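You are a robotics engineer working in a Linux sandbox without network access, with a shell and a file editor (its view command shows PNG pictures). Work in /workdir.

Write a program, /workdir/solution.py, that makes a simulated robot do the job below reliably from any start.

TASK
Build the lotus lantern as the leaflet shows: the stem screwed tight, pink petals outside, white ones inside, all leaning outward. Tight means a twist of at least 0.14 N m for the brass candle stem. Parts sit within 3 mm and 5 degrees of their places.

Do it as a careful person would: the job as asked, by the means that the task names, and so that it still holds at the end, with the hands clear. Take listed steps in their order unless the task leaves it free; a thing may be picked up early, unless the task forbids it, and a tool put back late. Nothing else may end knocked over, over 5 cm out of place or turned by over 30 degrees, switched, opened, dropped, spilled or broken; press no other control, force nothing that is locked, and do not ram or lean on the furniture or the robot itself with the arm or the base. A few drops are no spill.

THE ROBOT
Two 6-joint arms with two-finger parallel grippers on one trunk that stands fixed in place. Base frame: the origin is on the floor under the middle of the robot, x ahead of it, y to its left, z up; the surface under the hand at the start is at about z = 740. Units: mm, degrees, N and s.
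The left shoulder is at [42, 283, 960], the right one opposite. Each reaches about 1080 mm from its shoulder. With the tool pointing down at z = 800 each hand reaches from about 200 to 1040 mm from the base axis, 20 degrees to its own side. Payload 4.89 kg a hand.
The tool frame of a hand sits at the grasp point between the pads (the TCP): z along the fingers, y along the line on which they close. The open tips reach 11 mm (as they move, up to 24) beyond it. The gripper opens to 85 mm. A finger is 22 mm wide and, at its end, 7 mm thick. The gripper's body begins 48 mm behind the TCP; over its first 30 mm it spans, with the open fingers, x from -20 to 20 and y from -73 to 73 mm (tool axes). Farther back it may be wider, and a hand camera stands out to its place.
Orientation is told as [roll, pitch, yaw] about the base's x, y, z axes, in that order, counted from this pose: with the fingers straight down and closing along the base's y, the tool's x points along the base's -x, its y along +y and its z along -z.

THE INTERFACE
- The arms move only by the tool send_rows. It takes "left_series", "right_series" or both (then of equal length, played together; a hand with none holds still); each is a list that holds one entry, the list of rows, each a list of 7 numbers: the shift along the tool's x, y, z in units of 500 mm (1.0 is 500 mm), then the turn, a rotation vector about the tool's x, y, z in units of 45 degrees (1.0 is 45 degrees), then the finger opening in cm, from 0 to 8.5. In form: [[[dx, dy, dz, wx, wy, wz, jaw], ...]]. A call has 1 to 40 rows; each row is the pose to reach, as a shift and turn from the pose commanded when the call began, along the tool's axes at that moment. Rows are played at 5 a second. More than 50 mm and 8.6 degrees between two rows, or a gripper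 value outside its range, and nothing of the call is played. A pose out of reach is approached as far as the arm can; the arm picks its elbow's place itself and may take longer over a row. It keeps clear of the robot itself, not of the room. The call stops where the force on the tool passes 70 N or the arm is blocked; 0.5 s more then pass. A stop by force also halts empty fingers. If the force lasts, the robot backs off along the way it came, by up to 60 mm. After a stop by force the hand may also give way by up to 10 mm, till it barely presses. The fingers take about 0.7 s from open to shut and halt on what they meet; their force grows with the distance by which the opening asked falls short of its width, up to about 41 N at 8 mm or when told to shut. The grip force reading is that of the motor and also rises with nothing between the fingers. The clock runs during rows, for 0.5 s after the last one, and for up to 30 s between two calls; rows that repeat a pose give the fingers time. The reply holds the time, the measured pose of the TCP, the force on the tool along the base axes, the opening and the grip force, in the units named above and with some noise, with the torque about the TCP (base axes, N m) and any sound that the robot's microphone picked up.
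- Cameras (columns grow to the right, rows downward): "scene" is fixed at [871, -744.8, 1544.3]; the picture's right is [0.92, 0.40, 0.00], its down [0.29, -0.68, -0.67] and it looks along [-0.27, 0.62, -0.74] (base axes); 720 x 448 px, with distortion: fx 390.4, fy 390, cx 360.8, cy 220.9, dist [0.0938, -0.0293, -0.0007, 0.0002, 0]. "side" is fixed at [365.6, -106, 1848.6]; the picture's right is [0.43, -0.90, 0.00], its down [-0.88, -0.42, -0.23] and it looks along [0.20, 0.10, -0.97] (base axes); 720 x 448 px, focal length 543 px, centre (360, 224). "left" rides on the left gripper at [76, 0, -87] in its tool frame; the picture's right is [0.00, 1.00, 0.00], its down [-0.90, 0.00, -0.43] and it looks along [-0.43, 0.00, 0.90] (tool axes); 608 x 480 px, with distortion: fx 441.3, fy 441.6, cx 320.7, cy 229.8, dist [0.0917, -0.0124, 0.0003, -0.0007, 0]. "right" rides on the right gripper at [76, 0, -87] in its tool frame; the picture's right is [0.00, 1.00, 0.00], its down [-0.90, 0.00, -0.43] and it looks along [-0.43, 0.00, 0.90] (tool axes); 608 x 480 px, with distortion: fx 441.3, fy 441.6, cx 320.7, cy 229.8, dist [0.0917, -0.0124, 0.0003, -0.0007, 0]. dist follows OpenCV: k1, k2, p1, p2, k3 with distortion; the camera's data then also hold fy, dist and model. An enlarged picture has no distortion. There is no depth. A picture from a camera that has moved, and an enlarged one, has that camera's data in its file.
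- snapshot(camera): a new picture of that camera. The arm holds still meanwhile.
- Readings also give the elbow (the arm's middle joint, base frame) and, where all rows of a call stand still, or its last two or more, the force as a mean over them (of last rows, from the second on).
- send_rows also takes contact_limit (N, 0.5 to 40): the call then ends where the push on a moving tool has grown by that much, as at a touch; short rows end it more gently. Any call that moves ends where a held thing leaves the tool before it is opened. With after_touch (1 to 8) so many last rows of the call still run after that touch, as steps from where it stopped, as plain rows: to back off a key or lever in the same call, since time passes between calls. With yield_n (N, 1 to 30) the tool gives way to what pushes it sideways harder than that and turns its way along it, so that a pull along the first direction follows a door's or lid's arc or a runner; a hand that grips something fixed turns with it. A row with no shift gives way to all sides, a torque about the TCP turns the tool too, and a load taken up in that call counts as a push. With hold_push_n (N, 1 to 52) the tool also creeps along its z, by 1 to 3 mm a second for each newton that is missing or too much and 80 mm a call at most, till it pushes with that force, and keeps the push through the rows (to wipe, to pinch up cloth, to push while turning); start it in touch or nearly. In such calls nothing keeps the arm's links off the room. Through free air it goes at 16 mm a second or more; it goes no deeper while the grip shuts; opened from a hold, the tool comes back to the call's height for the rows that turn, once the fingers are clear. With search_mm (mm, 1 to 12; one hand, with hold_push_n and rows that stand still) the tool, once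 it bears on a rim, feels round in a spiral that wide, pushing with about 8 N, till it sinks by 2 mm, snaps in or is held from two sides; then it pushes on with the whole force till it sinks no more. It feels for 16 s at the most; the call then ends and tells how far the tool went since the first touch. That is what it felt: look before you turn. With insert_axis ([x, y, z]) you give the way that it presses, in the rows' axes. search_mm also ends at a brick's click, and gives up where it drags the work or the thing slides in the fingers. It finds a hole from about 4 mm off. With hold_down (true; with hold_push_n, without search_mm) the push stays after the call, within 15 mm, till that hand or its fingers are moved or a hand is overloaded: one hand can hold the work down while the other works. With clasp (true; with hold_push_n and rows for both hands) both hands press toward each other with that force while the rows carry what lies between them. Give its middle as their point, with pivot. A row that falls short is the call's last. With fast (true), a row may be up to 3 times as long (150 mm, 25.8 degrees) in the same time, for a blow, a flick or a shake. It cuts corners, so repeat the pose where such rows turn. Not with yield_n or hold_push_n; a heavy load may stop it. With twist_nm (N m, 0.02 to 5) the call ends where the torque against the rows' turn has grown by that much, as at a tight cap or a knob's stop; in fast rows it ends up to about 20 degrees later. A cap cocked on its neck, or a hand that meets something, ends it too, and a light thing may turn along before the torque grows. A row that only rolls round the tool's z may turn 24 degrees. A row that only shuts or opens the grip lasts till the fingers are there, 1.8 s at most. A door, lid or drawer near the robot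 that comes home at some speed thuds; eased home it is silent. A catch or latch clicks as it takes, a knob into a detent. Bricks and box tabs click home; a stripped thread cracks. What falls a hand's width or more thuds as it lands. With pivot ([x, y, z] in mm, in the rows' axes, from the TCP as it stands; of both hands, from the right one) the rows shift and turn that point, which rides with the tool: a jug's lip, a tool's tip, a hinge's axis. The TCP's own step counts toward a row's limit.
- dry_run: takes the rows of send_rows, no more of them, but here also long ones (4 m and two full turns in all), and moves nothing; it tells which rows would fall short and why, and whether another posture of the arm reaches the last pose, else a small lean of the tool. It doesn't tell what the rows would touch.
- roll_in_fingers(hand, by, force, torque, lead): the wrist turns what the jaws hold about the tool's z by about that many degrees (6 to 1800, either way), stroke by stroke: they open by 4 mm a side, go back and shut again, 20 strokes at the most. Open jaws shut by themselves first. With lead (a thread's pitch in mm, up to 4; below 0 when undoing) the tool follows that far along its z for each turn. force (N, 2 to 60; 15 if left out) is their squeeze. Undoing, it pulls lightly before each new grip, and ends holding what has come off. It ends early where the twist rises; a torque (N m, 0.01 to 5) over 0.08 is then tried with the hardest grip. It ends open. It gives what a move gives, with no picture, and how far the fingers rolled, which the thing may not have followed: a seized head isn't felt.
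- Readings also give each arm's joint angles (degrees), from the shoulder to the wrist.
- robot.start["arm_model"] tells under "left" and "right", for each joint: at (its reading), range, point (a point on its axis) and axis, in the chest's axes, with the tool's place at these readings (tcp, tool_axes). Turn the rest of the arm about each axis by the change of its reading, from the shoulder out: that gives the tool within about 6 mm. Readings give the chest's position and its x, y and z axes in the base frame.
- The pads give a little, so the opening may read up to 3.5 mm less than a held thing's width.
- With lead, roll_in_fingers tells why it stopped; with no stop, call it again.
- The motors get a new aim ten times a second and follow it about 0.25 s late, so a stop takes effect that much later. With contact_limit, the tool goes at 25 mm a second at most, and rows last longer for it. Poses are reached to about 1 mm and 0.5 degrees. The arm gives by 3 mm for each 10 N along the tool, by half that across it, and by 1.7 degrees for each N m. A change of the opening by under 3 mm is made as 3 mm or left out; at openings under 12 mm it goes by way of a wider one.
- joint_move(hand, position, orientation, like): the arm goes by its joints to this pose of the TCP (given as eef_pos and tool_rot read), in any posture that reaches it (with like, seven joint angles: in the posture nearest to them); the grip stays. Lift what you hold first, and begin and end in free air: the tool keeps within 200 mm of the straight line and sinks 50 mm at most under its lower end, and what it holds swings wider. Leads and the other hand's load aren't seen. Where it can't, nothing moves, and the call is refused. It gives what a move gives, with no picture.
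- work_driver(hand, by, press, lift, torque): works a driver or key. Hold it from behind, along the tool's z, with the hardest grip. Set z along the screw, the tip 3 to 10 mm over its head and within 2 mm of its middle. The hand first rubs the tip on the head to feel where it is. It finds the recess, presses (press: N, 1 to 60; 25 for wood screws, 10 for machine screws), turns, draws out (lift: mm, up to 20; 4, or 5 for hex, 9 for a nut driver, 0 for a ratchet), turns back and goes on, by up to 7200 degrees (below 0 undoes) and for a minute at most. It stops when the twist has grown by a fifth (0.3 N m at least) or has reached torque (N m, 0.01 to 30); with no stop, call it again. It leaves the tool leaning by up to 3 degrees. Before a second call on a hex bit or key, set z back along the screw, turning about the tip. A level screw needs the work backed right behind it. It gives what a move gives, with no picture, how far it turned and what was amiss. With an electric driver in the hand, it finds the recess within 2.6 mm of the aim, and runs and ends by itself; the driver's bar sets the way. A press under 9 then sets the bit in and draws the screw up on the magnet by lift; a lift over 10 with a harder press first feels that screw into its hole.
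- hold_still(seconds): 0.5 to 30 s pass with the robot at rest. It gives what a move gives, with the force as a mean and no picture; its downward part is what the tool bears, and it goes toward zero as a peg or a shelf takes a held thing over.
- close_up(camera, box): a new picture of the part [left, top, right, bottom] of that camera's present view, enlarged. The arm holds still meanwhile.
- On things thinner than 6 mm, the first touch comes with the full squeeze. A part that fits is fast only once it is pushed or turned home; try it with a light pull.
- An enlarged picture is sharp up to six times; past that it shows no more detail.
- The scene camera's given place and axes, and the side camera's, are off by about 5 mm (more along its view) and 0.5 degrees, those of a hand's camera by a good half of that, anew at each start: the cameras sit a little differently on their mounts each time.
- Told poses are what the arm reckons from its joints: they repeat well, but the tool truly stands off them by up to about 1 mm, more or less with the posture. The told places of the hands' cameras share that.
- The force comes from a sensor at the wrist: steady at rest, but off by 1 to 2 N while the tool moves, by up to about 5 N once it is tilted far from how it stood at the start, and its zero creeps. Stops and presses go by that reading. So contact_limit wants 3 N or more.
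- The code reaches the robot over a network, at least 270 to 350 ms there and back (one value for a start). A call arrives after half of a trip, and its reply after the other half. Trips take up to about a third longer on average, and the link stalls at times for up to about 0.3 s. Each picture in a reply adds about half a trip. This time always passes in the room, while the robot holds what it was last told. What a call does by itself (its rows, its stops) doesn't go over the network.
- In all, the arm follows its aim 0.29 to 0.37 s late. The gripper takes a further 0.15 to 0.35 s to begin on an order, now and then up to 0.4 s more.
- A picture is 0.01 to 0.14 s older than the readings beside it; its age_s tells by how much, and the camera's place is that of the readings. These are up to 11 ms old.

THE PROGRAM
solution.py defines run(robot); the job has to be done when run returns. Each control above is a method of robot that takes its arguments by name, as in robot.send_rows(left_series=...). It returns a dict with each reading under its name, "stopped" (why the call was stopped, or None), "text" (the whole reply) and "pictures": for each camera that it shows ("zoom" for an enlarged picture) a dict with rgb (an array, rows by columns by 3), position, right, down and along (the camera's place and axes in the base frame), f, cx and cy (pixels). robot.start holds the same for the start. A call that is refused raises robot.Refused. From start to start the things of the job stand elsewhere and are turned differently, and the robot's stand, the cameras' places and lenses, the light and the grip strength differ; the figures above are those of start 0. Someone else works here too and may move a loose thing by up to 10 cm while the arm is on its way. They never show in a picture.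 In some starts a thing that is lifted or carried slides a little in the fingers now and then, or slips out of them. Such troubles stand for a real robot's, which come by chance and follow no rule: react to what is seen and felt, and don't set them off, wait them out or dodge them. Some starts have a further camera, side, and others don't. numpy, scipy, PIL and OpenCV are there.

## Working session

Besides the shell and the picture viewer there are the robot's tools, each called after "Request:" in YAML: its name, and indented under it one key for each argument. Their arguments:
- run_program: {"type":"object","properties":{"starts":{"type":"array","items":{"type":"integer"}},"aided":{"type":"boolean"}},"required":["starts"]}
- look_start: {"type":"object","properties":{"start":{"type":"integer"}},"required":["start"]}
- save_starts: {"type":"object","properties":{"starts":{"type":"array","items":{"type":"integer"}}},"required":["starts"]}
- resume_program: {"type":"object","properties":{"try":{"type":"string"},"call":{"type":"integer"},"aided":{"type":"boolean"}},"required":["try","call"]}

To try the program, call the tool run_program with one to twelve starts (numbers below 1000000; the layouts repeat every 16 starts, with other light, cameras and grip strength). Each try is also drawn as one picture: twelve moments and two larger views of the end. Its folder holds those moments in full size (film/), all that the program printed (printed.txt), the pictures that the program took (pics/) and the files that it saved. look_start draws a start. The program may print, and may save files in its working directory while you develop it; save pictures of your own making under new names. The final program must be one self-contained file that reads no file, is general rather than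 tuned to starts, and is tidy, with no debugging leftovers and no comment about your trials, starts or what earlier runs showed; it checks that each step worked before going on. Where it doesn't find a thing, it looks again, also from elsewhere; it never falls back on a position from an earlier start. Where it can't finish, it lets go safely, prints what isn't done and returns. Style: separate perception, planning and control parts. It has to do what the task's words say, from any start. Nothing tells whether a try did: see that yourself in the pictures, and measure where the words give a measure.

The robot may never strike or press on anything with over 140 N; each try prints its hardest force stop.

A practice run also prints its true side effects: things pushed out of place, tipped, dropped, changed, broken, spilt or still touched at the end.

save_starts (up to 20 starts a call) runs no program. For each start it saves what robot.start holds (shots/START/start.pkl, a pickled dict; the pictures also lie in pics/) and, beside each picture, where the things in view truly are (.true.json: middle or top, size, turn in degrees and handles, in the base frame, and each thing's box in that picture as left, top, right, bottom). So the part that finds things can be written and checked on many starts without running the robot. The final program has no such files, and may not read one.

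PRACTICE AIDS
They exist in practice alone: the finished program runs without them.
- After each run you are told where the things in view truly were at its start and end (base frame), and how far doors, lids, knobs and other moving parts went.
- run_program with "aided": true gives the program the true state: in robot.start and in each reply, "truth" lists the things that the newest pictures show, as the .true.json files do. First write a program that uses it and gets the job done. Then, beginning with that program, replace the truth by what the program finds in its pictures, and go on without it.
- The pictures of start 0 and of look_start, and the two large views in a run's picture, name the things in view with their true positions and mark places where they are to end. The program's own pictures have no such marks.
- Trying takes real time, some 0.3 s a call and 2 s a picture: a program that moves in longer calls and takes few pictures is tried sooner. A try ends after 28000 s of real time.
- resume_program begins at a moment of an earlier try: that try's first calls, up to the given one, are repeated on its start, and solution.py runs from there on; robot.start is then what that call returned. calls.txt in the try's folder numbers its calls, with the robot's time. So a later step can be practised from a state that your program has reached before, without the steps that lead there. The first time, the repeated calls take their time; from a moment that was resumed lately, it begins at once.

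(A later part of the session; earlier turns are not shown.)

```bash
cd /workdir && cat src/00_head.py src/10_robot.py src/20_parts.py src/25_scene.py
```

```text
"""Build the lotus lantern with two arms.

The order is the leaflet's: stem screwed onto the base, liner into the stem, tealight into
the liner, six pink petals into the outer slots, six white petals into the inner slots.

The file has five parts: geometry, models of the robot and the parts, perception, planning
and control.  Lengths are in mm and angles in degrees.  A pose is a 4 x 4 matrix, in the
robot's base frame unless its name says otherwise.
"""
import itertools
from dataclasses import dataclass, field, replace
from functools import cached_property, lru_cache

import cv2
import numpy as np
from scipy import ndimage
from scipy.optimize import linear_sum_assignment
from scipy.spatial import cKDTree
from scipy.spatial.distance import cdist
from scipy.spatial.transform import Rotation

cv2.setNumThreads(1)


# ======================================================================================
# Geometry
# ======================================================================================

UP = np.array([0.0, 0.0, 1.0])
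TOOL_DOWN = np.diag([-1.0, 1.0, -1.0])


def unit(v):
    v = np.asarray(v, float)
    return v / np.maximum(np.linalg.norm(v, axis=-1, keepdims=True), 1e-12)


def wrap(angle, period=360.0):
    return (angle + period / 2) % period - period / 2


def heading(degrees):
    return np.array([np.cos(np.radians(degrees)), np.sin(np.radians(degrees)), 0.0])


def azimuth(v):
    return float(np.degrees(np.arctan2(v[1], v[0])))


def angle_between(a, b):
    return float(np.degrees(np.arccos(np.clip(unit(a) @ unit(b), -1, 1))))


def turn(vector):
    """Rotation matrix of a rotation vector."""
    return cv2.Rodrigues(np.radians(np.asarray(vector, float)))[0]


def turn_vector(rotation):
    return Rotation.from_matrix(rotation).as_rotvec(degrees=True)


def turn_x(angle):
    return turn([angle, 0, 0])


def turn_y(angle):
    return turn([0, angle, 0])


def turn_z(angle):
    return turn([0, 0, angle])


def pose_of(position=(0, 0, 0), rotation=np.eye(3)):
    pose = np.eye(4)
    pose[:3, :3], pose[:3, 3] = rotation, position
    return pose


def inverse(pose):
    return pose_of(-pose[:3, :3].T @ pose[:3, 3], pose[:3, :3].T)


def transform(pose, points):
    return np.asarray(points, float) @ pose[:3, :3].T + pose[:3, 3]


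def shifted(pose, offset):
    return pose_of(pose[:3, 3] + offset, pose[:3, :3])


def backed(pose, distance):
    """The pose drawn back along its own z axis."""
    return shifted(pose, -distance * pose[:3, 2])


def turned_about(pose, rotation, point):
    return pose_of(point + rotation @ (pose[:3, 3] - point), rotation @ pose[:3, :3])


def gap_between(a, b):
    """Distance and angle between two poses."""
    cosine = (np.trace(a[:3, :3].T @ b[:3, :3]) - 1) / 2
    return (float(np.linalg.norm(a[:3, 3] - b[:3, 3])),
            float(np.degrees(np.arccos(np.clip(cosine, -1, 1)))))


def blend(a, b, share):
    step = turn_vector(a[:3, :3].T @ b[:3, :3])
    return pose_of(a[:3, 3] + share * (b[:3, 3] - a[:3, 3]), a[:3, :3] @ turn(share * step))


def circle(radius, z=0.0, count=48):
    angles = np.linspace(0, 2 * np.pi, count, endpoint=False)
    return np.c_[radius * np.cos(angles), radius * np.sin(angles), np.full(count, z)]


def grid(*axes):
    return np.stack(np.meshgrid(*axes, indexing="ij"), -1).reshape(-1, len(axes))


def span(low, high, step):
    return np.linspace(low, high, max(2, int(np.ceil(abs(high - low) / step)) + 1))


def box_corners(low, high):
    return grid(*zip(low, high))


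def box_distances(points, low, high):
    """How far points are from a box along its axes; negative inside."""
    return np.maximum(low - points, points - high).max(axis=-1)


def segment_distances(points, a, b):
    share = np.clip((points - a) @ (b - a) / max((b - a) @ (b - a), 1e-9), 0, 1)
    return np.linalg.norm(points - a - share[:, None] * (b - a), axis=1)


# ======================================================================================
# Models: the robot
# ======================================================================================

HANDS = ("left", "right")
SIDE = {"left": 1.0, "right": -1.0}
OTHER = {"left": "right", "right": "left"}
WIDE_OPEN = 85.0
CAMERA_MOUNT = pose_of([76.2, 0.0, -86.1], turn_y(-25.5) @ turn_z(90))
SLIM_BOXES = np.array([True, True, False] * 2 + [False] * 5)        # which of gripper_boxes()
HAND_OUTLINE = np.concatenate([box_corners((-21, -75, -100), (21, 75, 20)),
                               box_corners((-59, -22, -128), (104, 22, -80))])


def finger_reach(opening):
    """How far the fingertips stand beyond the TCP; the linkage swings them out as it shuts."""
    return float(np.sqrt(57.5 ** 2 - (opening / 2 - 5.5) ** 2) - 33.0)


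def finger_boxes(opening):
    """Pads, finger backs and knuckles as (low corner, high corner) in the tool frame."""
    tip, inner = finger_reach(opening), opening / 2
    one_side = [((-11, inner, tip - 38), (11, inner + 7, tip)),
                ((-7, inner + 7, tip - 38), (7, inner + 14, tip - 6)),
                ((-19, inner - 2, tip - 52), (19, inner + 30, tip - 37))]
    mirrored = [((lo[0], -hi[1], lo[2]), (hi[0], -lo[1], hi[2])) for lo, hi in one_side]
    return np.array(one_side + mirrored, float)


def gripper_boxes(opening):
    """The whole hand: fingers, linkage, body, camera and connector."""
    tip, outer = finger_reach(opening), min(opening / 2 + 42, 75)
    body = [((-20, -outer, tip - 68), (20, outer, tip - 50)),
            ((-21, -75, -100), (21, 75, tip - 66)),
            ((-39, -42, -200), (39, 42, -98)),
            ((30, -16, -128), (104, 16, -80)),
            ((-59, -22, -122), (-28, 22, -80))]
    return np.concatenate([finger_boxes(opening), np.array(body, float)])


@lru_cache(maxsize=None)
def hand_points(opening):
    """Points all through the hand, and which of them belong to the fingers' ends."""
    groups = [grid(*(span(low, high, 6 if slim else 19) for low, high in box.T))
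              for box, slim in zip(gripper_boxes(opening), SLIM_BOXES)]
    return np.concatenate(groups), np.repeat(SLIM_BOXES, [len(group) for group in groups])


@dataclass
class Posture:
    """An arm's joint angles, balls over its links, its hand's corners, its leeway in degrees."""
    joints: np.ndarray
    balls: np.ndarray
    radii: np.ndarray
    hand: np.ndarray
    leeway: float

    @property
    def roll(self):
        return self.joints[5]

    def distance_to(self, other):
        return min((cdist(self.balls, other.balls) - self.radii[:, None] - other.radii).min(),
                   (cdist(self.hand, other.balls) - other.radii).min())


class Kinematics:
    """Closed-form inverse kinematics of one arm in its working posture (elbow up).

    The left arm is the mirror image of the right one, so both are solved as a right arm."""

    def __init__(self, hand, model, chest):
        self.mirror = np.array([1.0, -SIDE[hand], 1.0])
        points = (np.array(model["point"], float) + chest) * self.mirror
        tcp = (np.array(model["tcp"], float) + chest) * self.mirror
        lateral = heading(model["at"][0] + 90)
        self.shoulder = points[0]
        self.shoulder_offset = (points[1] - points[0]) @ lateral
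        self.wrist_offset = (points[5] - points[0]) @ lateral
        self.upper, self.fore = (np.linalg.norm(d - (d @ lateral) * lateral)
                                 for d in (points[3] - points[1], points[4] - points[3]))
        self.wrist_length = abs((tcp - points[5]) @ (np.array(model["axis"][5]) * self.mirror))
        self.tool_length = abs((tcp - points[5]) @ (np.array(model["axis"][6]) * self.mirror))
        self.limits = np.delete(np.array(model["range"], float), 2, axis=0)

    def solve(self, tool):
        """The posture that puts the tool at this pose; None when it is out of reach."""
        x, z = tool[:3, 0] * self.mirror, tool[:3, 2] * self.mirror
        wrist = tool[:3, 3] * self.mirror - self.tool_length * z
        offset = wrist - self.shoulder
        radius = np.hypot(offset[0], offset[1])
        if radius < self.wrist_offset + 20:
            return None
        pan = azimuth(offset) - np.degrees(np.arcsin(self.wrist_offset / radius))
        ahead, lateral = heading(pan), heading(pan + 90)
        link = unit(z @ ahead * UP - z[2] * ahead)
        bend = wrist - self.wrist_length * link
        forward, up = (bend - self.shoulder) @ ahead, bend[2] - self.shoulder[2]
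        cosine = ((forward ** 2 + up ** 2 - self.upper ** 2 - self.fore ** 2)
                  / (2 * self.upper * self.fore))
        if abs(cosine) >= 1:
            return None
        elbow = np.arccos(cosine)
        lift = np.arctan2(forward, up) - np.arctan2(self.fore * np.sin(elbow),
                                                    self.upper + self.fore * cosine)
        pitch = lift + elbow + np.pi / 2 - np.arctan2(link @ ahead, link[2])
        swing = np.arccos(z @ lateral)
        sideways = np.sin(swing) * lateral - np.cos(swing) * unit(z - (z @ lateral) * lateral)
        roll = np.arctan2(x @ sideways, -x @ link)
        joints = np.r_[pan, np.degrees([lift, elbow, pitch, swing, roll])]
        elbow_at = self.shoulder + self.upper * (np.sin(lift) * ahead + np.cos(lift) * UP)
        inward = self.shoulder_offset * lateral
        forearm_end = bend - self.wrist_offset * lateral
        links = [(self.shoulder + inward, elbow_at + inward, 62.0, 8),
                 (elbow_at, forearm_end, 50.0, 9),
                 (forearm_end, bend, 52.0, 4),
                 (bend - 15 * link, wrist, 48.0, 4),
                 (wrist - 15 * z, wrist + 100 * z, 44.0, 4)]
        balls = np.concatenate([np.linspace(a, b, count) for a, b, _, count in links])
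        radii = np.concatenate([[radius] * count for _, _, radius, count in links])
        hand = transform(tool, HAND_OUTLINE) * self.mirror
        from_trunk = min(np.min(balls[-12:, 0] - radii[-12:]) - 30, hand[:, 0].min() - 90,
                         segment_distances(hand, *links[0][:2]).min() - 85)
        leeway = min(np.min(joints - self.limits[:, 0]), np.min(self.limits[:, 1] - joints),
                     joints[2] - 14, 159 - joints[2], joints[4] - 20, 160 - joints[4],
                     from_trunk / 3)
        return Posture(joints, balls * self.mirror, radii, hand * self.mirror, float(leeway))

# ======================================================================================
# Models: the parts
# ======================================================================================

TABLE_Z = 740.0
WORK_MIDDLE, WORK_HALF_SIZE = np.array([620.0, -50.0]), np.array([420.0, 640.0])
RACK_TOP = TABLE_Z + 20.0
BASE_RADIUS, BASE_TOP, STUD_HEIGHT = 85.0, TABLE_Z + 24.0, 9.0
SLOT_RING = {"pink": (68.0, 0.0), "white": (44.0, 30.0)}        # radius, angle of the first slot
SLOT_LENGTH, SLOT_WIDTH, SLOT_DEPTH = 16.6, 4.4, 12.0
RESTING_LEAN = 4.0                      # a tab has play, so its petal sags outward by this much


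@dataclass
class Edges:
    """Points on a part's visible edges, each with the direction in which it gets brighter."""
    points: np.ndarray
    brighter: np.ndarray
    visible: np.ndarray
    weight: np.ndarray


def slot_pose(base, colour, index):
    """Middle of a slot's mouth: x along the slot, y outward, z up."""
    radius, first = SLOT_RING[colour]
    angle = first + 60.0 * index
    return base @ pose_of(radius * heading(angle), turn_z(angle - 90))


class BaseShape:
    """The lantern base.  Its frame is in the middle of its top, x through an outer slot."""
    layer, slack = "green", 0.15

    def __init__(self):
        along, across = np.linspace(-0.4, 0.4, 6), np.array([-0.15, 0.15])
        mouth = [((a * SLOT_LENGTH, s * SLOT_WIDTH / 2, 0), (0, s, 0))
                 for s in (1, -1) for a in along]
        mouth += [((s * SLOT_LENGTH / 2, a * SLOT_WIDTH, 0), (s, 0, 0))
                  for s in (1, -1) for a in across]
        points, outward = np.array(mouth, float).transpose(1, 0, 2)
        slots = [slot_pose(np.eye(4), colour, i) for colour in SLOT_RING for i in range(6)]
        self.slots = np.array([slot[:3, 3] for slot in slots])
        self.points = np.concatenate([transform(slot, points) for slot in slots])
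        self.outward = np.concatenate([outward @ slot[:3, :3].T for slot in slots])

    def edges(self, eye):
        count = len(self.points)
        return Edges(self.points, self.outward, np.ones(count, bool), np.ones(count))


class PetalShape:
    """A petal: a glass blade, bent but not cupped, in a brass rim on a brass tab.

    Its frame is in the middle of the tab's end: x across, y the way it leans, z up the tab."""
    layer, slack = "blue", 0.15
    RIM, GLASS = 1.27, 1.0                 # radius of the rim, half the thickness of the glass
    TAB = np.array([15.6, 3.3, 18.6])

    def __init__(self, width, rests, half_widths, leans, heights):
        self.width = width                 # as the fingers feel it
        self.rests = rests                 # turns about x: flat on the table, propped on a board
        self.rim = np.c_[half_widths, leans, heights]
        widest = self.rim[:, 0] > self.rim[:, 0].max() - 0.6
        self.waist = self.rim[widest].mean(axis=0) * [0, 1, 1]
        self.tip = self.rim[-1] * [0, 1, 1]
        tab = grid([-7.8, 0, 7.8], [0], span(0, self.TAB[2], 5))
        self.cloud = np.concatenate([tab] + [self.rim * [s, 1, 1]
                                             for s in np.linspace(-1, 1, 7)])
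        self.trace_rim()

    def resting(self, rotation, floor=TABLE_Z):
        """The pose, at the origin of the floor plan, in which it touches a floor so turned."""
        return pose_of([0, 0, floor + self.RIM - (self.cloud @ rotation[2]).min()], rotation)

    def trace_rim(self):
        """Points all round the rim's wire, each with its directions."""
        loop = np.concatenate([self.rim, self.rim[::-1] * [-1, 1, 1], self.rim[:1]])
        rise = unit(np.diff(self.rim, axis=0) * [0, 1, 1])
        rise = np.concatenate([rise, rise[-1:], rise[::-1], rise[:1]])
        counts = [2] * (len(self.rim) - 1)
        counts = counts + [1] + counts + [6]
        piece = np.repeat(np.arange(len(counts)), counts)
        share = np.concatenate([(np.arange(n) + 0.5) / n for n in counts])
        self.wire = loop[piece] + share[:, None] * np.diff(loop, axis=0)[piece]
        self.along = unit(np.diff(loop, axis=0))[piece]
        self.normal = np.cross(rise, [1, 0, 0])[piece]
        self.inward = np.cross(self.along, self.normal)
        self.free = piece < len(counts) - 1

    def hides(self, points, eye):
        """Which of the points lie behind the blade or the tab when seen from the eye."""
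        profile = np.r_[[self.TAB * [0.5, 0, 0]], self.rim]
        start, step = profile[:-1], np.diff(profile, axis=0)
        ray = (eye - points)[:, None]
        gap = start - points[:, None]
        cross = ray[..., 1] * step[:, 2] - ray[..., 2] * step[:, 1] + 1e-9
        far = (gap[..., 1] * step[:, 2] - gap[..., 2] * step[:, 1]) / cross
< truncated lines 366-374 >
...axis=1)
        normal = self.normal * np.sign(facing)[:, None]
        flank = unit(np.cross(sight, self.along))
        flank *= np.sign(np.sum(flank * self.inward, axis=1))[:, None]
        overhung = np.sum(flank * normal, axis=1) * self.RIM > self.GLASS
        seam = np.sqrt(self.RIM ** 2 - self.GLASS ** 2) * self.inward + self.GLASS * normal
        inner = self.wire + np.where(overhung[:, None], self.RIM * flank, seam)
        return [(inner, flank, np.abs(facing) > np.where(self.free, 0.25, 0.5), 1.0),
                (self.wire - self.RIM * flank, -flank, self.free & (np.abs(facing) > 0.12), 0.35)]

    def tab_edges(self, eye):
        """The outline of the tab, which is dark in blue light."""
        corner = self.TAB * [0.5, 0.5, 1.0]
        found = []
        for start, end, faces, count in (
                [((x, y, 0), (x, y, 1), ((x, 0, 0), (0, y, 0)), 5)
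                 for x in (1, -1) for y in (1, -1)]
                + [((x, -1, 0), (x, 1, 0), ((x, 0, 0), (0, 0, -1)), 1) for x in (1, -1)]
                + [((-1, y, 0), (1, y, 0), ((0, y, 0), (0, 0, -1)), 6) for y in (1, -1)]):
            start, end, faces = corner * start, corner * end, np.array(faces, float)
            points = start + np.outer((np.arange(count) + 1) / (count + 1), end - start)
            sight = unit(eye - points)
            outward = unit(np.cross(sight, end - start))
            outward *= np.sign(outward @ faces.sum(axis=0))[:, None]
            found.append((points, outward, np.prod(sight @ faces.T, axis=1) < 0, 0.6))
        return found

    def edges(self, eye):
        groups = self.glass_edges(eye) + self.tab_edges(eye)
        points, brighter, visible = (np.concatenate([g[i] for g in groups]) for i in range(3))
        weight = np.concatenate([np.full(len(g[0]), g[3]) for g in groups])
        return Edges(points, brighter, visible & ~self.hides(points, eye), weight)


class RoundShape:
    """The stem, the liner or the tealight.  Its frame is in the middle of its top.

    `seat`: how high over the base it ends up.  `entry`: how much higher it stands if it
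    misses its place, and how far it has to sink from there to be in."""
    slack = 0.6

    def __init__(self, radius, foot, height, wall, layer, seat, entry, grip_depth):
        self.radius, self.height, self.wall, self.layer = radius, height, wall, layer
        self.top_when_built = BASE_TOP + seat + height
        self.entry, self.grip_depth = entry, grip_depth
        self.width, self.waist = 2 * radius, -wall / 2 * UP
        self.tilt_on_side = 90 - np.degrees(np.arctan2(radius - foot, height - wall))
        self.cloud = np.concatenate([circle(radius, z, 24) for z in (0, -wall / 2, -wall)]
                                    + [circle(foot, -height, 24)])

    def resting(self, rotation, floor=TABLE_Z):
        """The pose, at the origin of the floor plan, in which it touches a floor so turned."""
        return pose_of([0, 0, floor - (self.cloud @ rotation[2]).min()], rotation)

    def hides(self, points, eye):
        """Which of the points, all lower than its top, lie behind it when seen from the eye."""
        hidden = np.zeros(len(points), bool)
        for z in (0.0, -self.wall / 2, -self.wall):
            share = (z - points[:, 2]) / (eye[2] - points[:, 2])
            crossing = points[:, :2] + share[:, None] * (eye - points)[:, :2]
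            hidden |= (share > 0.02) & (np.linalg.norm(crossing, axis=1) < self.radius + 1.0)
        return hidden

    def edges(self, eye):
        points, outward = circle(self.radius), circle(1.0)
        ones = np.ones(len(points))
        if self.layer == "blue":           # pale wax against a grey cup
            return Edges(points, -outward, ones > 0, ones)
        near_side = np.sum(outward * (eye - points), axis=1) > 0
        return Edges(points - np.outer(near_side, self.wall * UP), outward, ones > 0, ones)


class RingsShape:
    """The circular edges that a round part shows from close by, each as (radius, height)."""
    layer, slack = "colour", 0.25

    def __init__(self, top, skirt=()):
        self.points = np.concatenate([circle(*ring) for ring in (*top, *skirt)])
        self.outward = unit(self.points * [1, 1, 0])
        self.on_top = np.arange(len(self.points)) < len(circle(1.0)) * len(top)

    def edges(self, eye):
        near_side = np.sum(self.outward * unit(eye - self.points), axis=1) > 0.15
        return Edges(self.points, self.outward, self.on_top | near_side,
                     np.full(len(self.points), 0.9))


class TurnedShape:
    """A round part from any side: its profile and the corner of its hollow as (radius, height)."""
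    layer, slack = "colour", 0.25

    def __init__(self, profile, hollow=(), wick=0):
        self.radii, self.heights = np.array(profile, float)[::-1].T
        self.hollow = hollow or (0, 0)
        rings = profile + [(hollow[0], profile[0][1]), hollow] if hollow else profile
        self.rings = np.concatenate([circle(*ring, int(1.5 * ring[0])) for ring in rings])
        walls = [(r, z) for (r, high), (other, low) in zip(profile, profile[1:]) if r == other
                 for z in span(low, high, 2.5)[1:-1]]
        self.walls = np.array(walls + [(0.75, z) for z in np.arange(0.5, wick, 0.7)])

    def edges(self, eye):
        sides = np.outer([1, -1], unit(np.cross(UP, eye)))
        walls = (self.walls[:, :1, None] * sides + self.walls[:, 1:, None] * UP).reshape(-1, 3)
        points = np.r_[self.rings, walls]
        along = np.r_[unit(np.cross(UP, self.rings)), np.tile(UP, (len(walls), 1))]
        sight = unit(eye - points)
        x, y, z = (points + np.arange(2, 60, 1.5)[:, None, None] * sight).T
        inside = np.hypot(x, y) < np.interp(z, self.heights, self.radii, left=0, right=0) - 0.3
        inside &= (np.hypot(x, y) > self.hollow[0] + 0.3) | (z < self.hollow[1])
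        return Edges(points, unit(np.cross(along, sight)), ~inside.any(axis=1),
                     np.full(len(points), 0.9))


class RackShape:
    """A wooden board with slots.  Its frame is in the middle of its top."""
    layer, slack = "greyness", 1.0

    def __init__(self, depth, width):
        self.half = np.array([depth, width]) / 2
        along = np.linspace(-0.95, 0.95, 14)[:, None]
        sides = [np.array(side) for side in ((1, 0), (-1, 0), (0, 1), (0, -1))]
        outline = np.concatenate([(side + along * side[::-1]) * self.half for side in sides])
        self.points = np.c_[outline, np.zeros(len(outline))]
        self.outward = np.repeat([[*side, 0.0] for side in sides], len(along), axis=0)

    def covers(self, x, y):
        return (np.abs(x) < self.half[0]) & (np.abs(y) < self.half[1])

    def edges(self, eye):
        near_side = np.sum(self.outward * (eye - self.points), axis=1) > 0
        ones = np.ones(len(self.points))
        return Edges(self.points - np.outer(near_side, (RACK_TOP - TABLE_Z) * UP), self.outward,
                     ones > 0, ones)


class LeafletShape:
    """The leaflet on its stand.  Its frame is in the middle of its lower edge, x to the wall."""
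    layer, slack = "blue", 2.0
    HALF_WIDTH, DEPTH, WALL = 210.0, 195.0, 225.0
    TOP = np.array([160.0, 0.0, 250.0])

    def edges(self, eye):
        lower = np.outer(np.linspace(-0.97, 0.97, 30), [0, self.HALF_WIDTH, 0])
        rising = np.outer(np.linspace(0.04, 0.8, 12), self.TOP)
        points = np.concatenate([lower, rising + [0, self.HALF_WIDTH, 0],
                                 rising - [0, self.HALF_WIDTH, 0]])
        inward = np.repeat([unit(self.TOP), [0, -1, 0], [0, 1, 0]], [30, 12, 12], axis=0)
        return Edges(points, inward, np.ones(len(points), bool), np.ones(len(points)))

    def hides(self, points, eye):
        normal = np.cross(self.TOP, [0, 1, 0])
        share = (points @ normal) / ((points - eye) @ normal + 1e-9)
        hit = points + share[:, None] * (eye - points)
        return ((share > 0) & (share < 1) & (np.abs(hit[:, 1]) < self.HALF_WIDTH + 5)
                & (hit[:, 2] > -5) & (hit[:, 2] < self.TOP[2] + 5))


ROUND = {
    "stem": RoundShape(27.5, 13.0, 36.0, 9.0, "greyness", 0.0, entry=(9.0, 3.2), grip_depth=13.0),
    "liner": RoundShape(23.5, 23.5, 16.0, 13.5, "greyness", 30.0, entry=(6.0, 3.5), grip_depth=7.0),
    "tealight": RoundShape(19.0, 19.0, 20.0, 20.0, "blue", 36.0, entry=(10.0, 7.5), grip_depth=7.0)}
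TURNED = {"stem": TurnedShape([(27.5, 0), (27.5, -9), (13, -19), (13, -36)], hollow=(24, -6)),
          "liner": TurnedShape([(23.5, -1), (23.5, -15.3)], hollow=(20.7, -10)),
          "tealight": TurnedShape([(19, 0), (19, -20)], wick=6)}
RINGS = {"stem": RingsShape([(27.5, 0.0), (24.0, 0.0)], [(27.5, -9.0)]),
         "liner": RingsShape([(23.5, -1.2), (20.9, -1.2)], [(23.5, -16.0)]),
         "tealight": RingsShape([(19.0, -0.2)])}
PETAL = {
    "pink": PetalShape(
        53.4, (-48, -35),
        [7.61, 11.20, 14.72, 17.56, 19.87, 22.29, 23.58, 24.90, 26.07, 26.61, 26.79, 26.82,
         26.12, 24.77, 23.37, 20.56, 17.74, 14.03, 9.90, 5.64, 1.08],
        [0.03, 0.95, 2.75, 4.83, 7.45, 10.42, 13.85, 17.51, 21.20, 25.00, 28.85, 32.72, 36.75,
         40.81, 44.90, 49.04, 53.02, 56.89, 60.50, 63.78, 66.80],
        [18.42, 22.96, 27.22, 31.33, 35.07, 38.48, 41.36, 43.89, 46.35, 48.59, 50.73, 52.83,
         54.62, 56.37, 58.12, 59.81, 61.91, 64.21, 66.92, 70.06, 73.46]),
    "white": PetalShape(
        41.3, (109, 92),
        [7.97, 9.99, 11.95, 13.91, 15.89, 17.68, 18.62, 19.77, 20.43, 20.76, 20.83, 20.75,
         19.79, 18.90, 17.56, 15.40, 13.25, 10.41, 7.39, 4.40, 0.97],
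        [0.06, 0.08, 0.66, 1.45, 2.48, 3.68, 5.32, 6.98, 8.59, 10.22, 11.81, 13.37, 15.04,
         16.55, 18.02, 19.37, 20.51, 21.44, 22.09, 22.31, 22.40],
        [18.71, 22.76, 26.75, 30.70, 34.57, 38.38, 42.00, 45.59, 49.18, 52.73, 56.26, 59.78,
         63.21, 66.70, 70.18, 73.70, 77.29, 80.93, 84.60, 88.33, 92.06])}
SHAPE = {**ROUND, **PETAL}              # in the order of the leaflet
ON_TOP = {"stem": "liner", "liner": "tealight"}
NAMES = {"stem": "stem", "liner": "liner", "tealight": "tealight",
         "pink": "pink petal", "white": "white petal"}
BASE = BaseShape()
RACKS = (RackShape(190.0, 224.0), RackShape(190.0, 200.0))
LEAFLET = LeafletShape()
# ======================================================================================
# Models: the scene
# ======================================================================================

@dataclass(eq=False)
class Part:
    """A petal, the stem, the liner or the tealight, and how well the pictures bore it out."""
    kind: str
    pose: np.ndarray
    support: float = 1.0

    @cached_property
    def cloud(self):
        return transform(self.pose, SHAPE[self.kind].cloud)

    @property
    def middle(self):
        return transform(self.pose, SHAPE[self.kind].waist)

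    @property
    def tipped(self):
        """Whether it is a round part that doesn't stand upright."""
        return self.kind in ROUND and self.pose[2, 2] < 0.95

    def hides(self, points, eye):
        to_part = inverse(self.pose)
        return SHAPE[self.kind].hides(transform(to_part, points), transform(to_part, eye))


def places_of(kind):
    """A place in the lantern is (kind, number of the slot or 0)."""
    return [(kind, index) for index in range(6 if kind in PETAL else 1)]


@dataclass
class Scene:
    """What stands on the table, and which places in the lantern are filled."""
    base: np.ndarray
    leaflet: np.ndarray = None
    racks: list = field(default_factory=list)
    loose: list = field(default_factory=list)
    filled: list = field(default_factory=list)
    ground: np.ndarray = None           # outline of an area that is known to be table

    def seat(self, place, lean=RESTING_LEAN):
        """The pose that a part has in its place."""
        kind, index = place
        if kind in ROUND:
            return pose_of([*self.base[:2, 3], ROUND[kind].top_when_built])
        return slot_pose(self.base, kind, index) @ pose_of([0, 0, -SLOT_DEPTH], turn_x(-lean))

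    @property
    def built(self):
        return [Part(place[0], self.seat(place)) for place in self.filled]

    def free_places(self, kind):
        return [place for place in places_of(kind) if place not in self.filled]

    def missing(self, kind):
        """How many parts of a kind are neither in the lantern nor known to lie about."""
        return max(0, len(self.free_places(kind)) - sum(part.kind == kind for part in self.loose))

    def floor(self, points):
        """The height of the table, the board or the base under each point."""
        points = np.atleast_2d(points)
        height = np.full(len(points), TABLE_Z)
        for shape, pose in self.racks:
            height[shape.covers(*transform(inverse(pose), points).T[:2])] = RACK_TOP
        height[np.linalg.norm(points[:, :2] - self.base[:2, 3], axis=1) < BASE_RADIUS] = BASE_TOP
        return height

    def outline_ground(self):
        """Whatever lies between things that stand on the table is table, too."""
        points = [transform(self.base, circle(BASE_RADIUS)),
                  *([part.middle, part.pose[:3, 3]] for part in self.loose if part.support > 0.45),
                  *(transform(pose, shape.points) for shape, pose in self.racks)]
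        if self.ground is not None:
            points.append(np.c_[self.ground[:, 0], np.zeros(len(self.ground))])
        if self.leaflet is not None:
            points.append(transform(self.leaflet, [[0, s * LEAFLET.HALF_WIDTH, 0] for s in (1, -1)]))
        self.ground = cv2.convexHull(np.concatenate(points)[:, :2].astype(np.float32))

    def inset(self, point):
        """How far a point lies inside the known ground."""
        return cv2.pointPolygonTest(self.ground, (float(point[0]), float(point[1])), True)

    def spots(self, step, inset):
        """A grid of points on the table, this far or more from the end of the known ground."""
        low, high = WORK_MIDDLE - WORK_HALF_SIZE, WORK_MIDDLE + WORK_HALF_SIZE
        points = grid(span(low[0], high[0], step), span(low[1], high[1], step), [TABLE_Z])
        return points[[self.inset(point) >= inset for point in points]]

    def off_limits(self, point, eye):
        """Whether what seems to lie at this point is print on the leaflet, or beyond our reach."""
        if np.any(np.abs(point[:2] - WORK_MIDDLE) > WORK_HALF_SIZE):
            return True
        if self.leaflet is None:
            return False
        to_leaflet = inverse(self.leaflet)
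        return bool(LEAFLET.hides(transform(to_leaflet, [point]), transform(to_leaflet, eye))[0])

    def screen(self, *others):
        """A test for points that the built parts, or these others, hide from an eye."""
        parts = self.built + list(others)

        def hidden(points, eye):
            return np.any([part.hides(points, eye) for part in parts]
                          + [np.zeros(len(points), bool)], axis=0)
        return hidden
```

```bash
cd /workdir && cat src/30_vision.py
```

```text
# ======================================================================================
# Perception: pictures and the fitting of shapes to them
# ======================================================================================

class View:
    """A picture from a hand's camera, with the pose and the opening of that hand."""

    def __init__(self, picture, hand, tool, opening, mount):
        self.rgb = picture["rgb"]
        self.hand, self.tool, self.opening = hand, tool, opening
        self.pose = tool @ mount
        self.focal = np.array([picture["f"], picture.get("fy", picture["f"])], float)
        self.centre = np.array([picture["cx"], picture["cy"]], float)
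        self.distortion = np.array(picture.get("dist", np.zeros(5)), float)
        self.size = np.array(self.rgb.shape[1::-1])

    @property
    def eye(self):
        return self.pose[:3, 3]

    def project(self, points):
        local = (np.atleast_2d(points) - self.eye) @ self.pose[:3, :3]
        x, y = np.clip(local[:, :2] / np.maximum(local[:, 2:], 1e-3), -2, 2).T
        k1, k2, p1, p2, k3 = self.distortion
        r2 = x * x + y * y
        bulge = np.minimum(r2, 1.2)
        gain = 1 + k1 * bulge + k2 * bulge ** 2 + k3 * bulge ** 3
        return self.centre + self.focal * np.c_[x * gain + 2 * p1 * x * y + p2 * (r2 + 2 * x * x),
                                                y * gain + p1 * (r2 + 2 * y * y) + 2 * p2 * x * y]

    def rays(self, pixels):
        flat = (np.atleast_2d(pixels) - self.centre) / self.focal
        flat = cv2.undistortPoints(flat[:, None], np.eye(3), self.distortion)[:, 0]
        return unit(np.c_[flat, np.ones(len(flat))] @ self.pose[:3, :3].T)

    def on_level(self, pixels, z):
        """The points at height z that these pixels show."""
        rays = self.rays(pixels)
        return self.eye + rays * ((z - self.eye[2]) / np.minimum(rays[:, 2:], -0.05))

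    def scale(self, point):
        """Pixels per mm at a point."""
        return self.focal[0] / max((point - self.eye) @ self.pose[:3, 2], 1.0)

    def contains(self, pixels, margin=0):
        return np.all((pixels >= margin) & (pixels <= self.size - 1 - margin), axis=-1)

    def behind_fingers(self, points):
        to_tool = inverse(self.tool)
        return blocked_by(finger_boxes(self.opening) + [[-1.0], [1.0]],
                          transform(to_tool, self.eye), transform(to_tool, points))

    def sees(self, points, margin=3):
        return self.contains(self.project(points), margin) & ~self.behind_fingers(points)

    def sample(self, image, pixels):
        """The image's values at an array (rows, columns, 2) of pixels."""
        pixels = pixels.astype(np.float32)
        return cv2.remap(image, pixels[..., 0], pixels[..., 1], cv2.INTER_LINEAR,
                         borderMode=cv2.BORDER_REPLICATE)

    @cached_property
    def layers(self):
        """The pictures in which the parts' edges show best."""
        rgb = self.rgb.astype(np.float32)
        red, green, blue = cv2.split(rgb)
        glare = 2 * np.maximum(np.minimum(red, green) - 205, 0)
        return {"green": green, "blue": blue, "colour": 100 * np.log(rgb + 25),
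                "greyness": 600 * blue / (red + green + blue + 12) - glare}

    @cached_property
    def slopes(self):
        """How fast the colour changes: the products xx, xy and yy of its gradient."""
        image = cv2.GaussianBlur(self.layers["colour"], (0, 0), 1.0)
        x, y = (cv2.Sobel(image, -1, *order) / 8 for order in ((1, 0), (0, 1)))
        return np.dstack([np.mean(a * b, axis=2) for a, b in ((x, x), (x, y), (y, y))])

    @cached_property
    def clear(self):
        """1 where the picture shows the room, 0 where the hand's own fingers may be."""
        mask = np.ones(self.rgb.shape[:2], np.uint8)
        for low, high in finger_boxes(self.opening) + [[-1.5], [1.5]]:
            corners = self.project(transform(self.tool, box_corners(low, high)))
            cv2.fillConvexPoly(mask, cv2.convexHull(corners.astype(np.int32)), 0)
        return mask

    @cached_property
    def colours(self):
        """The picture divided by the colour of the grey table, which undoes the colour cast."""
        pixels = grid(np.arange(4, self.size[0], 8), np.arange(4, self.size[1], 8))
        spots = self.on_level(pixels, TABLE_Z)
        seen = self.rgb[pixels[:, 1], pixels[:, 0]].astype(float) + 1
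        greyish = ((self.clear[pixels[:, 1], pixels[:, 0]] > 0)
                   & (seen.min(axis=1) > 0.72 * seen.max(axis=1)) & (seen.max(axis=1) > 30))
        central = greyish & np.all(np.abs(spots[:, :2] - [660, -80]) < [240, 450], axis=1)
        chosen = seen[central if central.sum() > 150 else greyish]
        if len(chosen) == 0:
            chosen = seen
        level = chosen.mean(axis=1, keepdims=True)
        grey = np.median(chosen / level, axis=0) * np.median(level)
        return cv2.GaussianBlur((self.rgb / grey).astype(np.float32), (0, 0), 0.6)


def blocked_by(boxes, eye, points):
    """Which of the lines from the eye to the points pass through one of the boxes."""
    rays = points - eye
    rays = np.where(np.abs(rays) < 1e-9, 1e-9, rays)[:, None, None]
    crossings = (boxes - eye) / rays
    enter = crossings.min(axis=2).max(axis=2)
    leave = crossings.max(axis=2).min(axis=2)
    return np.any((enter < leave) & (enter < 1) & (leave > 0), axis=1)


@dataclass
class Matches:
    """Edge points of a shape and where one view shows them."""
    view: View
    points: np.ndarray
    pixels: np.ndarray
    normals: np.ndarray
    weight: np.ndarray
    expected: float

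    def errors(self, pose, bleed=0.0):
        """In pixels.  `bleed` is how far blur makes the bright side of the main edges grow."""
        return np.sum((self.view.project(transform(pose, self.points)) - self.pixels)
                      * self.normals, axis=1) - bleed * (self.weight == 1)


def match_edges(view, shape, pose, reach, hidden=None):
    """Look for each visible edge point within `reach` mm to either side of where it should be."""
    edges = shape.edges(transform(inverse(pose), view.eye))
    points = transform(pose, edges.points)
    usable = edges.visible & view.sees(points)
    if hidden is not None:
        usable &= ~hidden(points, view.eye)
    if not usable.any():
        return Matches(view, np.zeros((0, 3)), np.zeros((0, 2)), np.zeros((0, 2)), np.zeros(0), 0)
    points, weight = points[usable], edges.weight[usable]
    pixels = view.project(points)
    normals = unit(view.project(points + 0.1 * edges.brighter[usable] @ pose[:3, :3].T) - pixels)
    scale = view.scale(points.mean(axis=0))
    limit = max(reach * scale, 1.5)
    steps = np.arange(-np.ceil(limit) - 3, np.ceil(limit) + 3.1, 0.5)
    lines = pixels[:, None] + steps[:, None] * normals[:, None]
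    beside = normals[:, None, ::-1] * [1, -1] * np.clip(0.4 * scale, 0.5, 2.0)
    image = view.layers[shape.layer]
    profile = sum(view.sample(image, lines + k * beside) for k in (-1, 0, 1)) / 3
    slope = 2 * ndimage.gaussian_filter1d(profile, 1.5, axis=1, order=1)
    if slope.ndim == 3:                 # any change of colour will do, whichever way
        slope = np.linalg.norm(slope, axis=2)
    score = slope * np.exp(-0.7 * (steps / limit) ** 2) * (np.abs(steps) <= limit)
    best = np.clip(score.argmax(axis=1), 1, len(steps) - 2)
    before, peak, after = (slope[np.arange(len(best)), best + k] for k in (-1, 0, 1))
    offset = steps[best] + 0.25 * np.clip((before - after)
                                          / np.minimum(before - 2 * peak + after, -1e-6), -2, 2)
    strong = np.percentile(peak[weight == weight.max()], 70)
    found = peak > np.maximum(2.0, np.where(weight == 1, 0.3, 0.08) * strong)
    return Matches(view, edges.points[usable][found], (pixels + offset[:, None] * normals)[found],
                   normals[found], weight[found], float(weight.sum()))


def edge_strengths(view, slopes, shape, pose, shifts):
    """For each shift from a pose, how clearly (-1 to 1) each visible edge point shows."""
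    edges = shape.edges(transform(inverse(pose), view.eye))
    points, beside = (transform(pose, edges.points + step * edges.brighter) for step in (0, 0.1))
    usable = edges.visible & view.sees(points)
    if not usable.any():
        return np.zeros((len(shifts), 0))
    pixels = view.project(points[usable])
    x, y = unit(view.project(beside[usable]) - pixels).T
    moves = view.project(pose[:3, 3] + shifts) - view.project(pose[:3, 3])
    xx, xy, yy = np.moveaxis(view.sample(slopes, pixels + moves[:, None]), 2, 0)
    return ((xx - yy) * (x * x - y * y) + 4 * xy * x * y) / (xx + yy + 2.2)


def solve_robustly(errors, weights, tolerances, spread, start, rounds=3):
    """Parameters near zero (by `spread`) that make the errors small; outliers count little."""
    values, spread = np.array(start, float), np.asarray(spread, float)
    for _ in range(rounds):
        now = errors(values)
        slopes = np.array([errors(values + 0.01 * step) - now
                           for step in np.eye(len(values))]).T / 0.01
        trust = weights / (tolerances ** 2 + now ** 2)
        information = slopes.T @ (slopes * trust[:, None]) + np.diag(spread ** -2)
        values -= np.linalg.solve(information, slopes.T @ (trust * now) + values / spread ** 2)
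    return values, information


def motion_of(values):
    """The small motion given by a shift and a rotation vector."""
    return pose_of(values[:3], turn(values[3:6]))


@dataclass
class Fit:
    pose: np.ndarray
    support: float          # share of the expected edges that were found in their place
    evidence: float         # weighted number of those edges
    values: np.ndarray


def fit_shape(shape, views, guess, frame, spread, reaches, hidden=None):
    """Move a shape from `guess` until its edges lie on those in the views.

    `spread` tells how far it may shift along and turn about the axes of `frame`."""
    local = inverse(frame) @ guess

    def pose_at(values):
        return frame @ motion_of(values) @ local

    values, matches, scales = np.zeros(7), [], None
    for reach in reaches:
        matches = [match_edges(view, shape, pose_at(values), reach, hidden) for view in views]
        weights = np.concatenate([m.weight for m in matches])
        if len(weights) < 8:
            return Fit(guess, 0.0, 0.0, values)
        scales = np.concatenate([np.full(len(m.weight), m.view.scale(guess[:3, 3]))
                                 for m in matches])
        values, _ = solve_robustly(
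            lambda v: np.concatenate([m.errors(pose_at(v), v[6]) for m in matches]),
            0.25 * weights, np.maximum(0.35, 0.25 * reach * scales), [*spread, 0.3], values,
            rounds=2)
    errors = np.concatenate([m.errors(pose_at(values), values[6]) for m in matches])
    evidence = float(weights @ np.exp(-0.5 * (errors / (0.4 + shape.slack * scales)) ** 2))
    return Fit(pose_at(values), evidence / sum(m.expected for m in matches), evidence, values)
```

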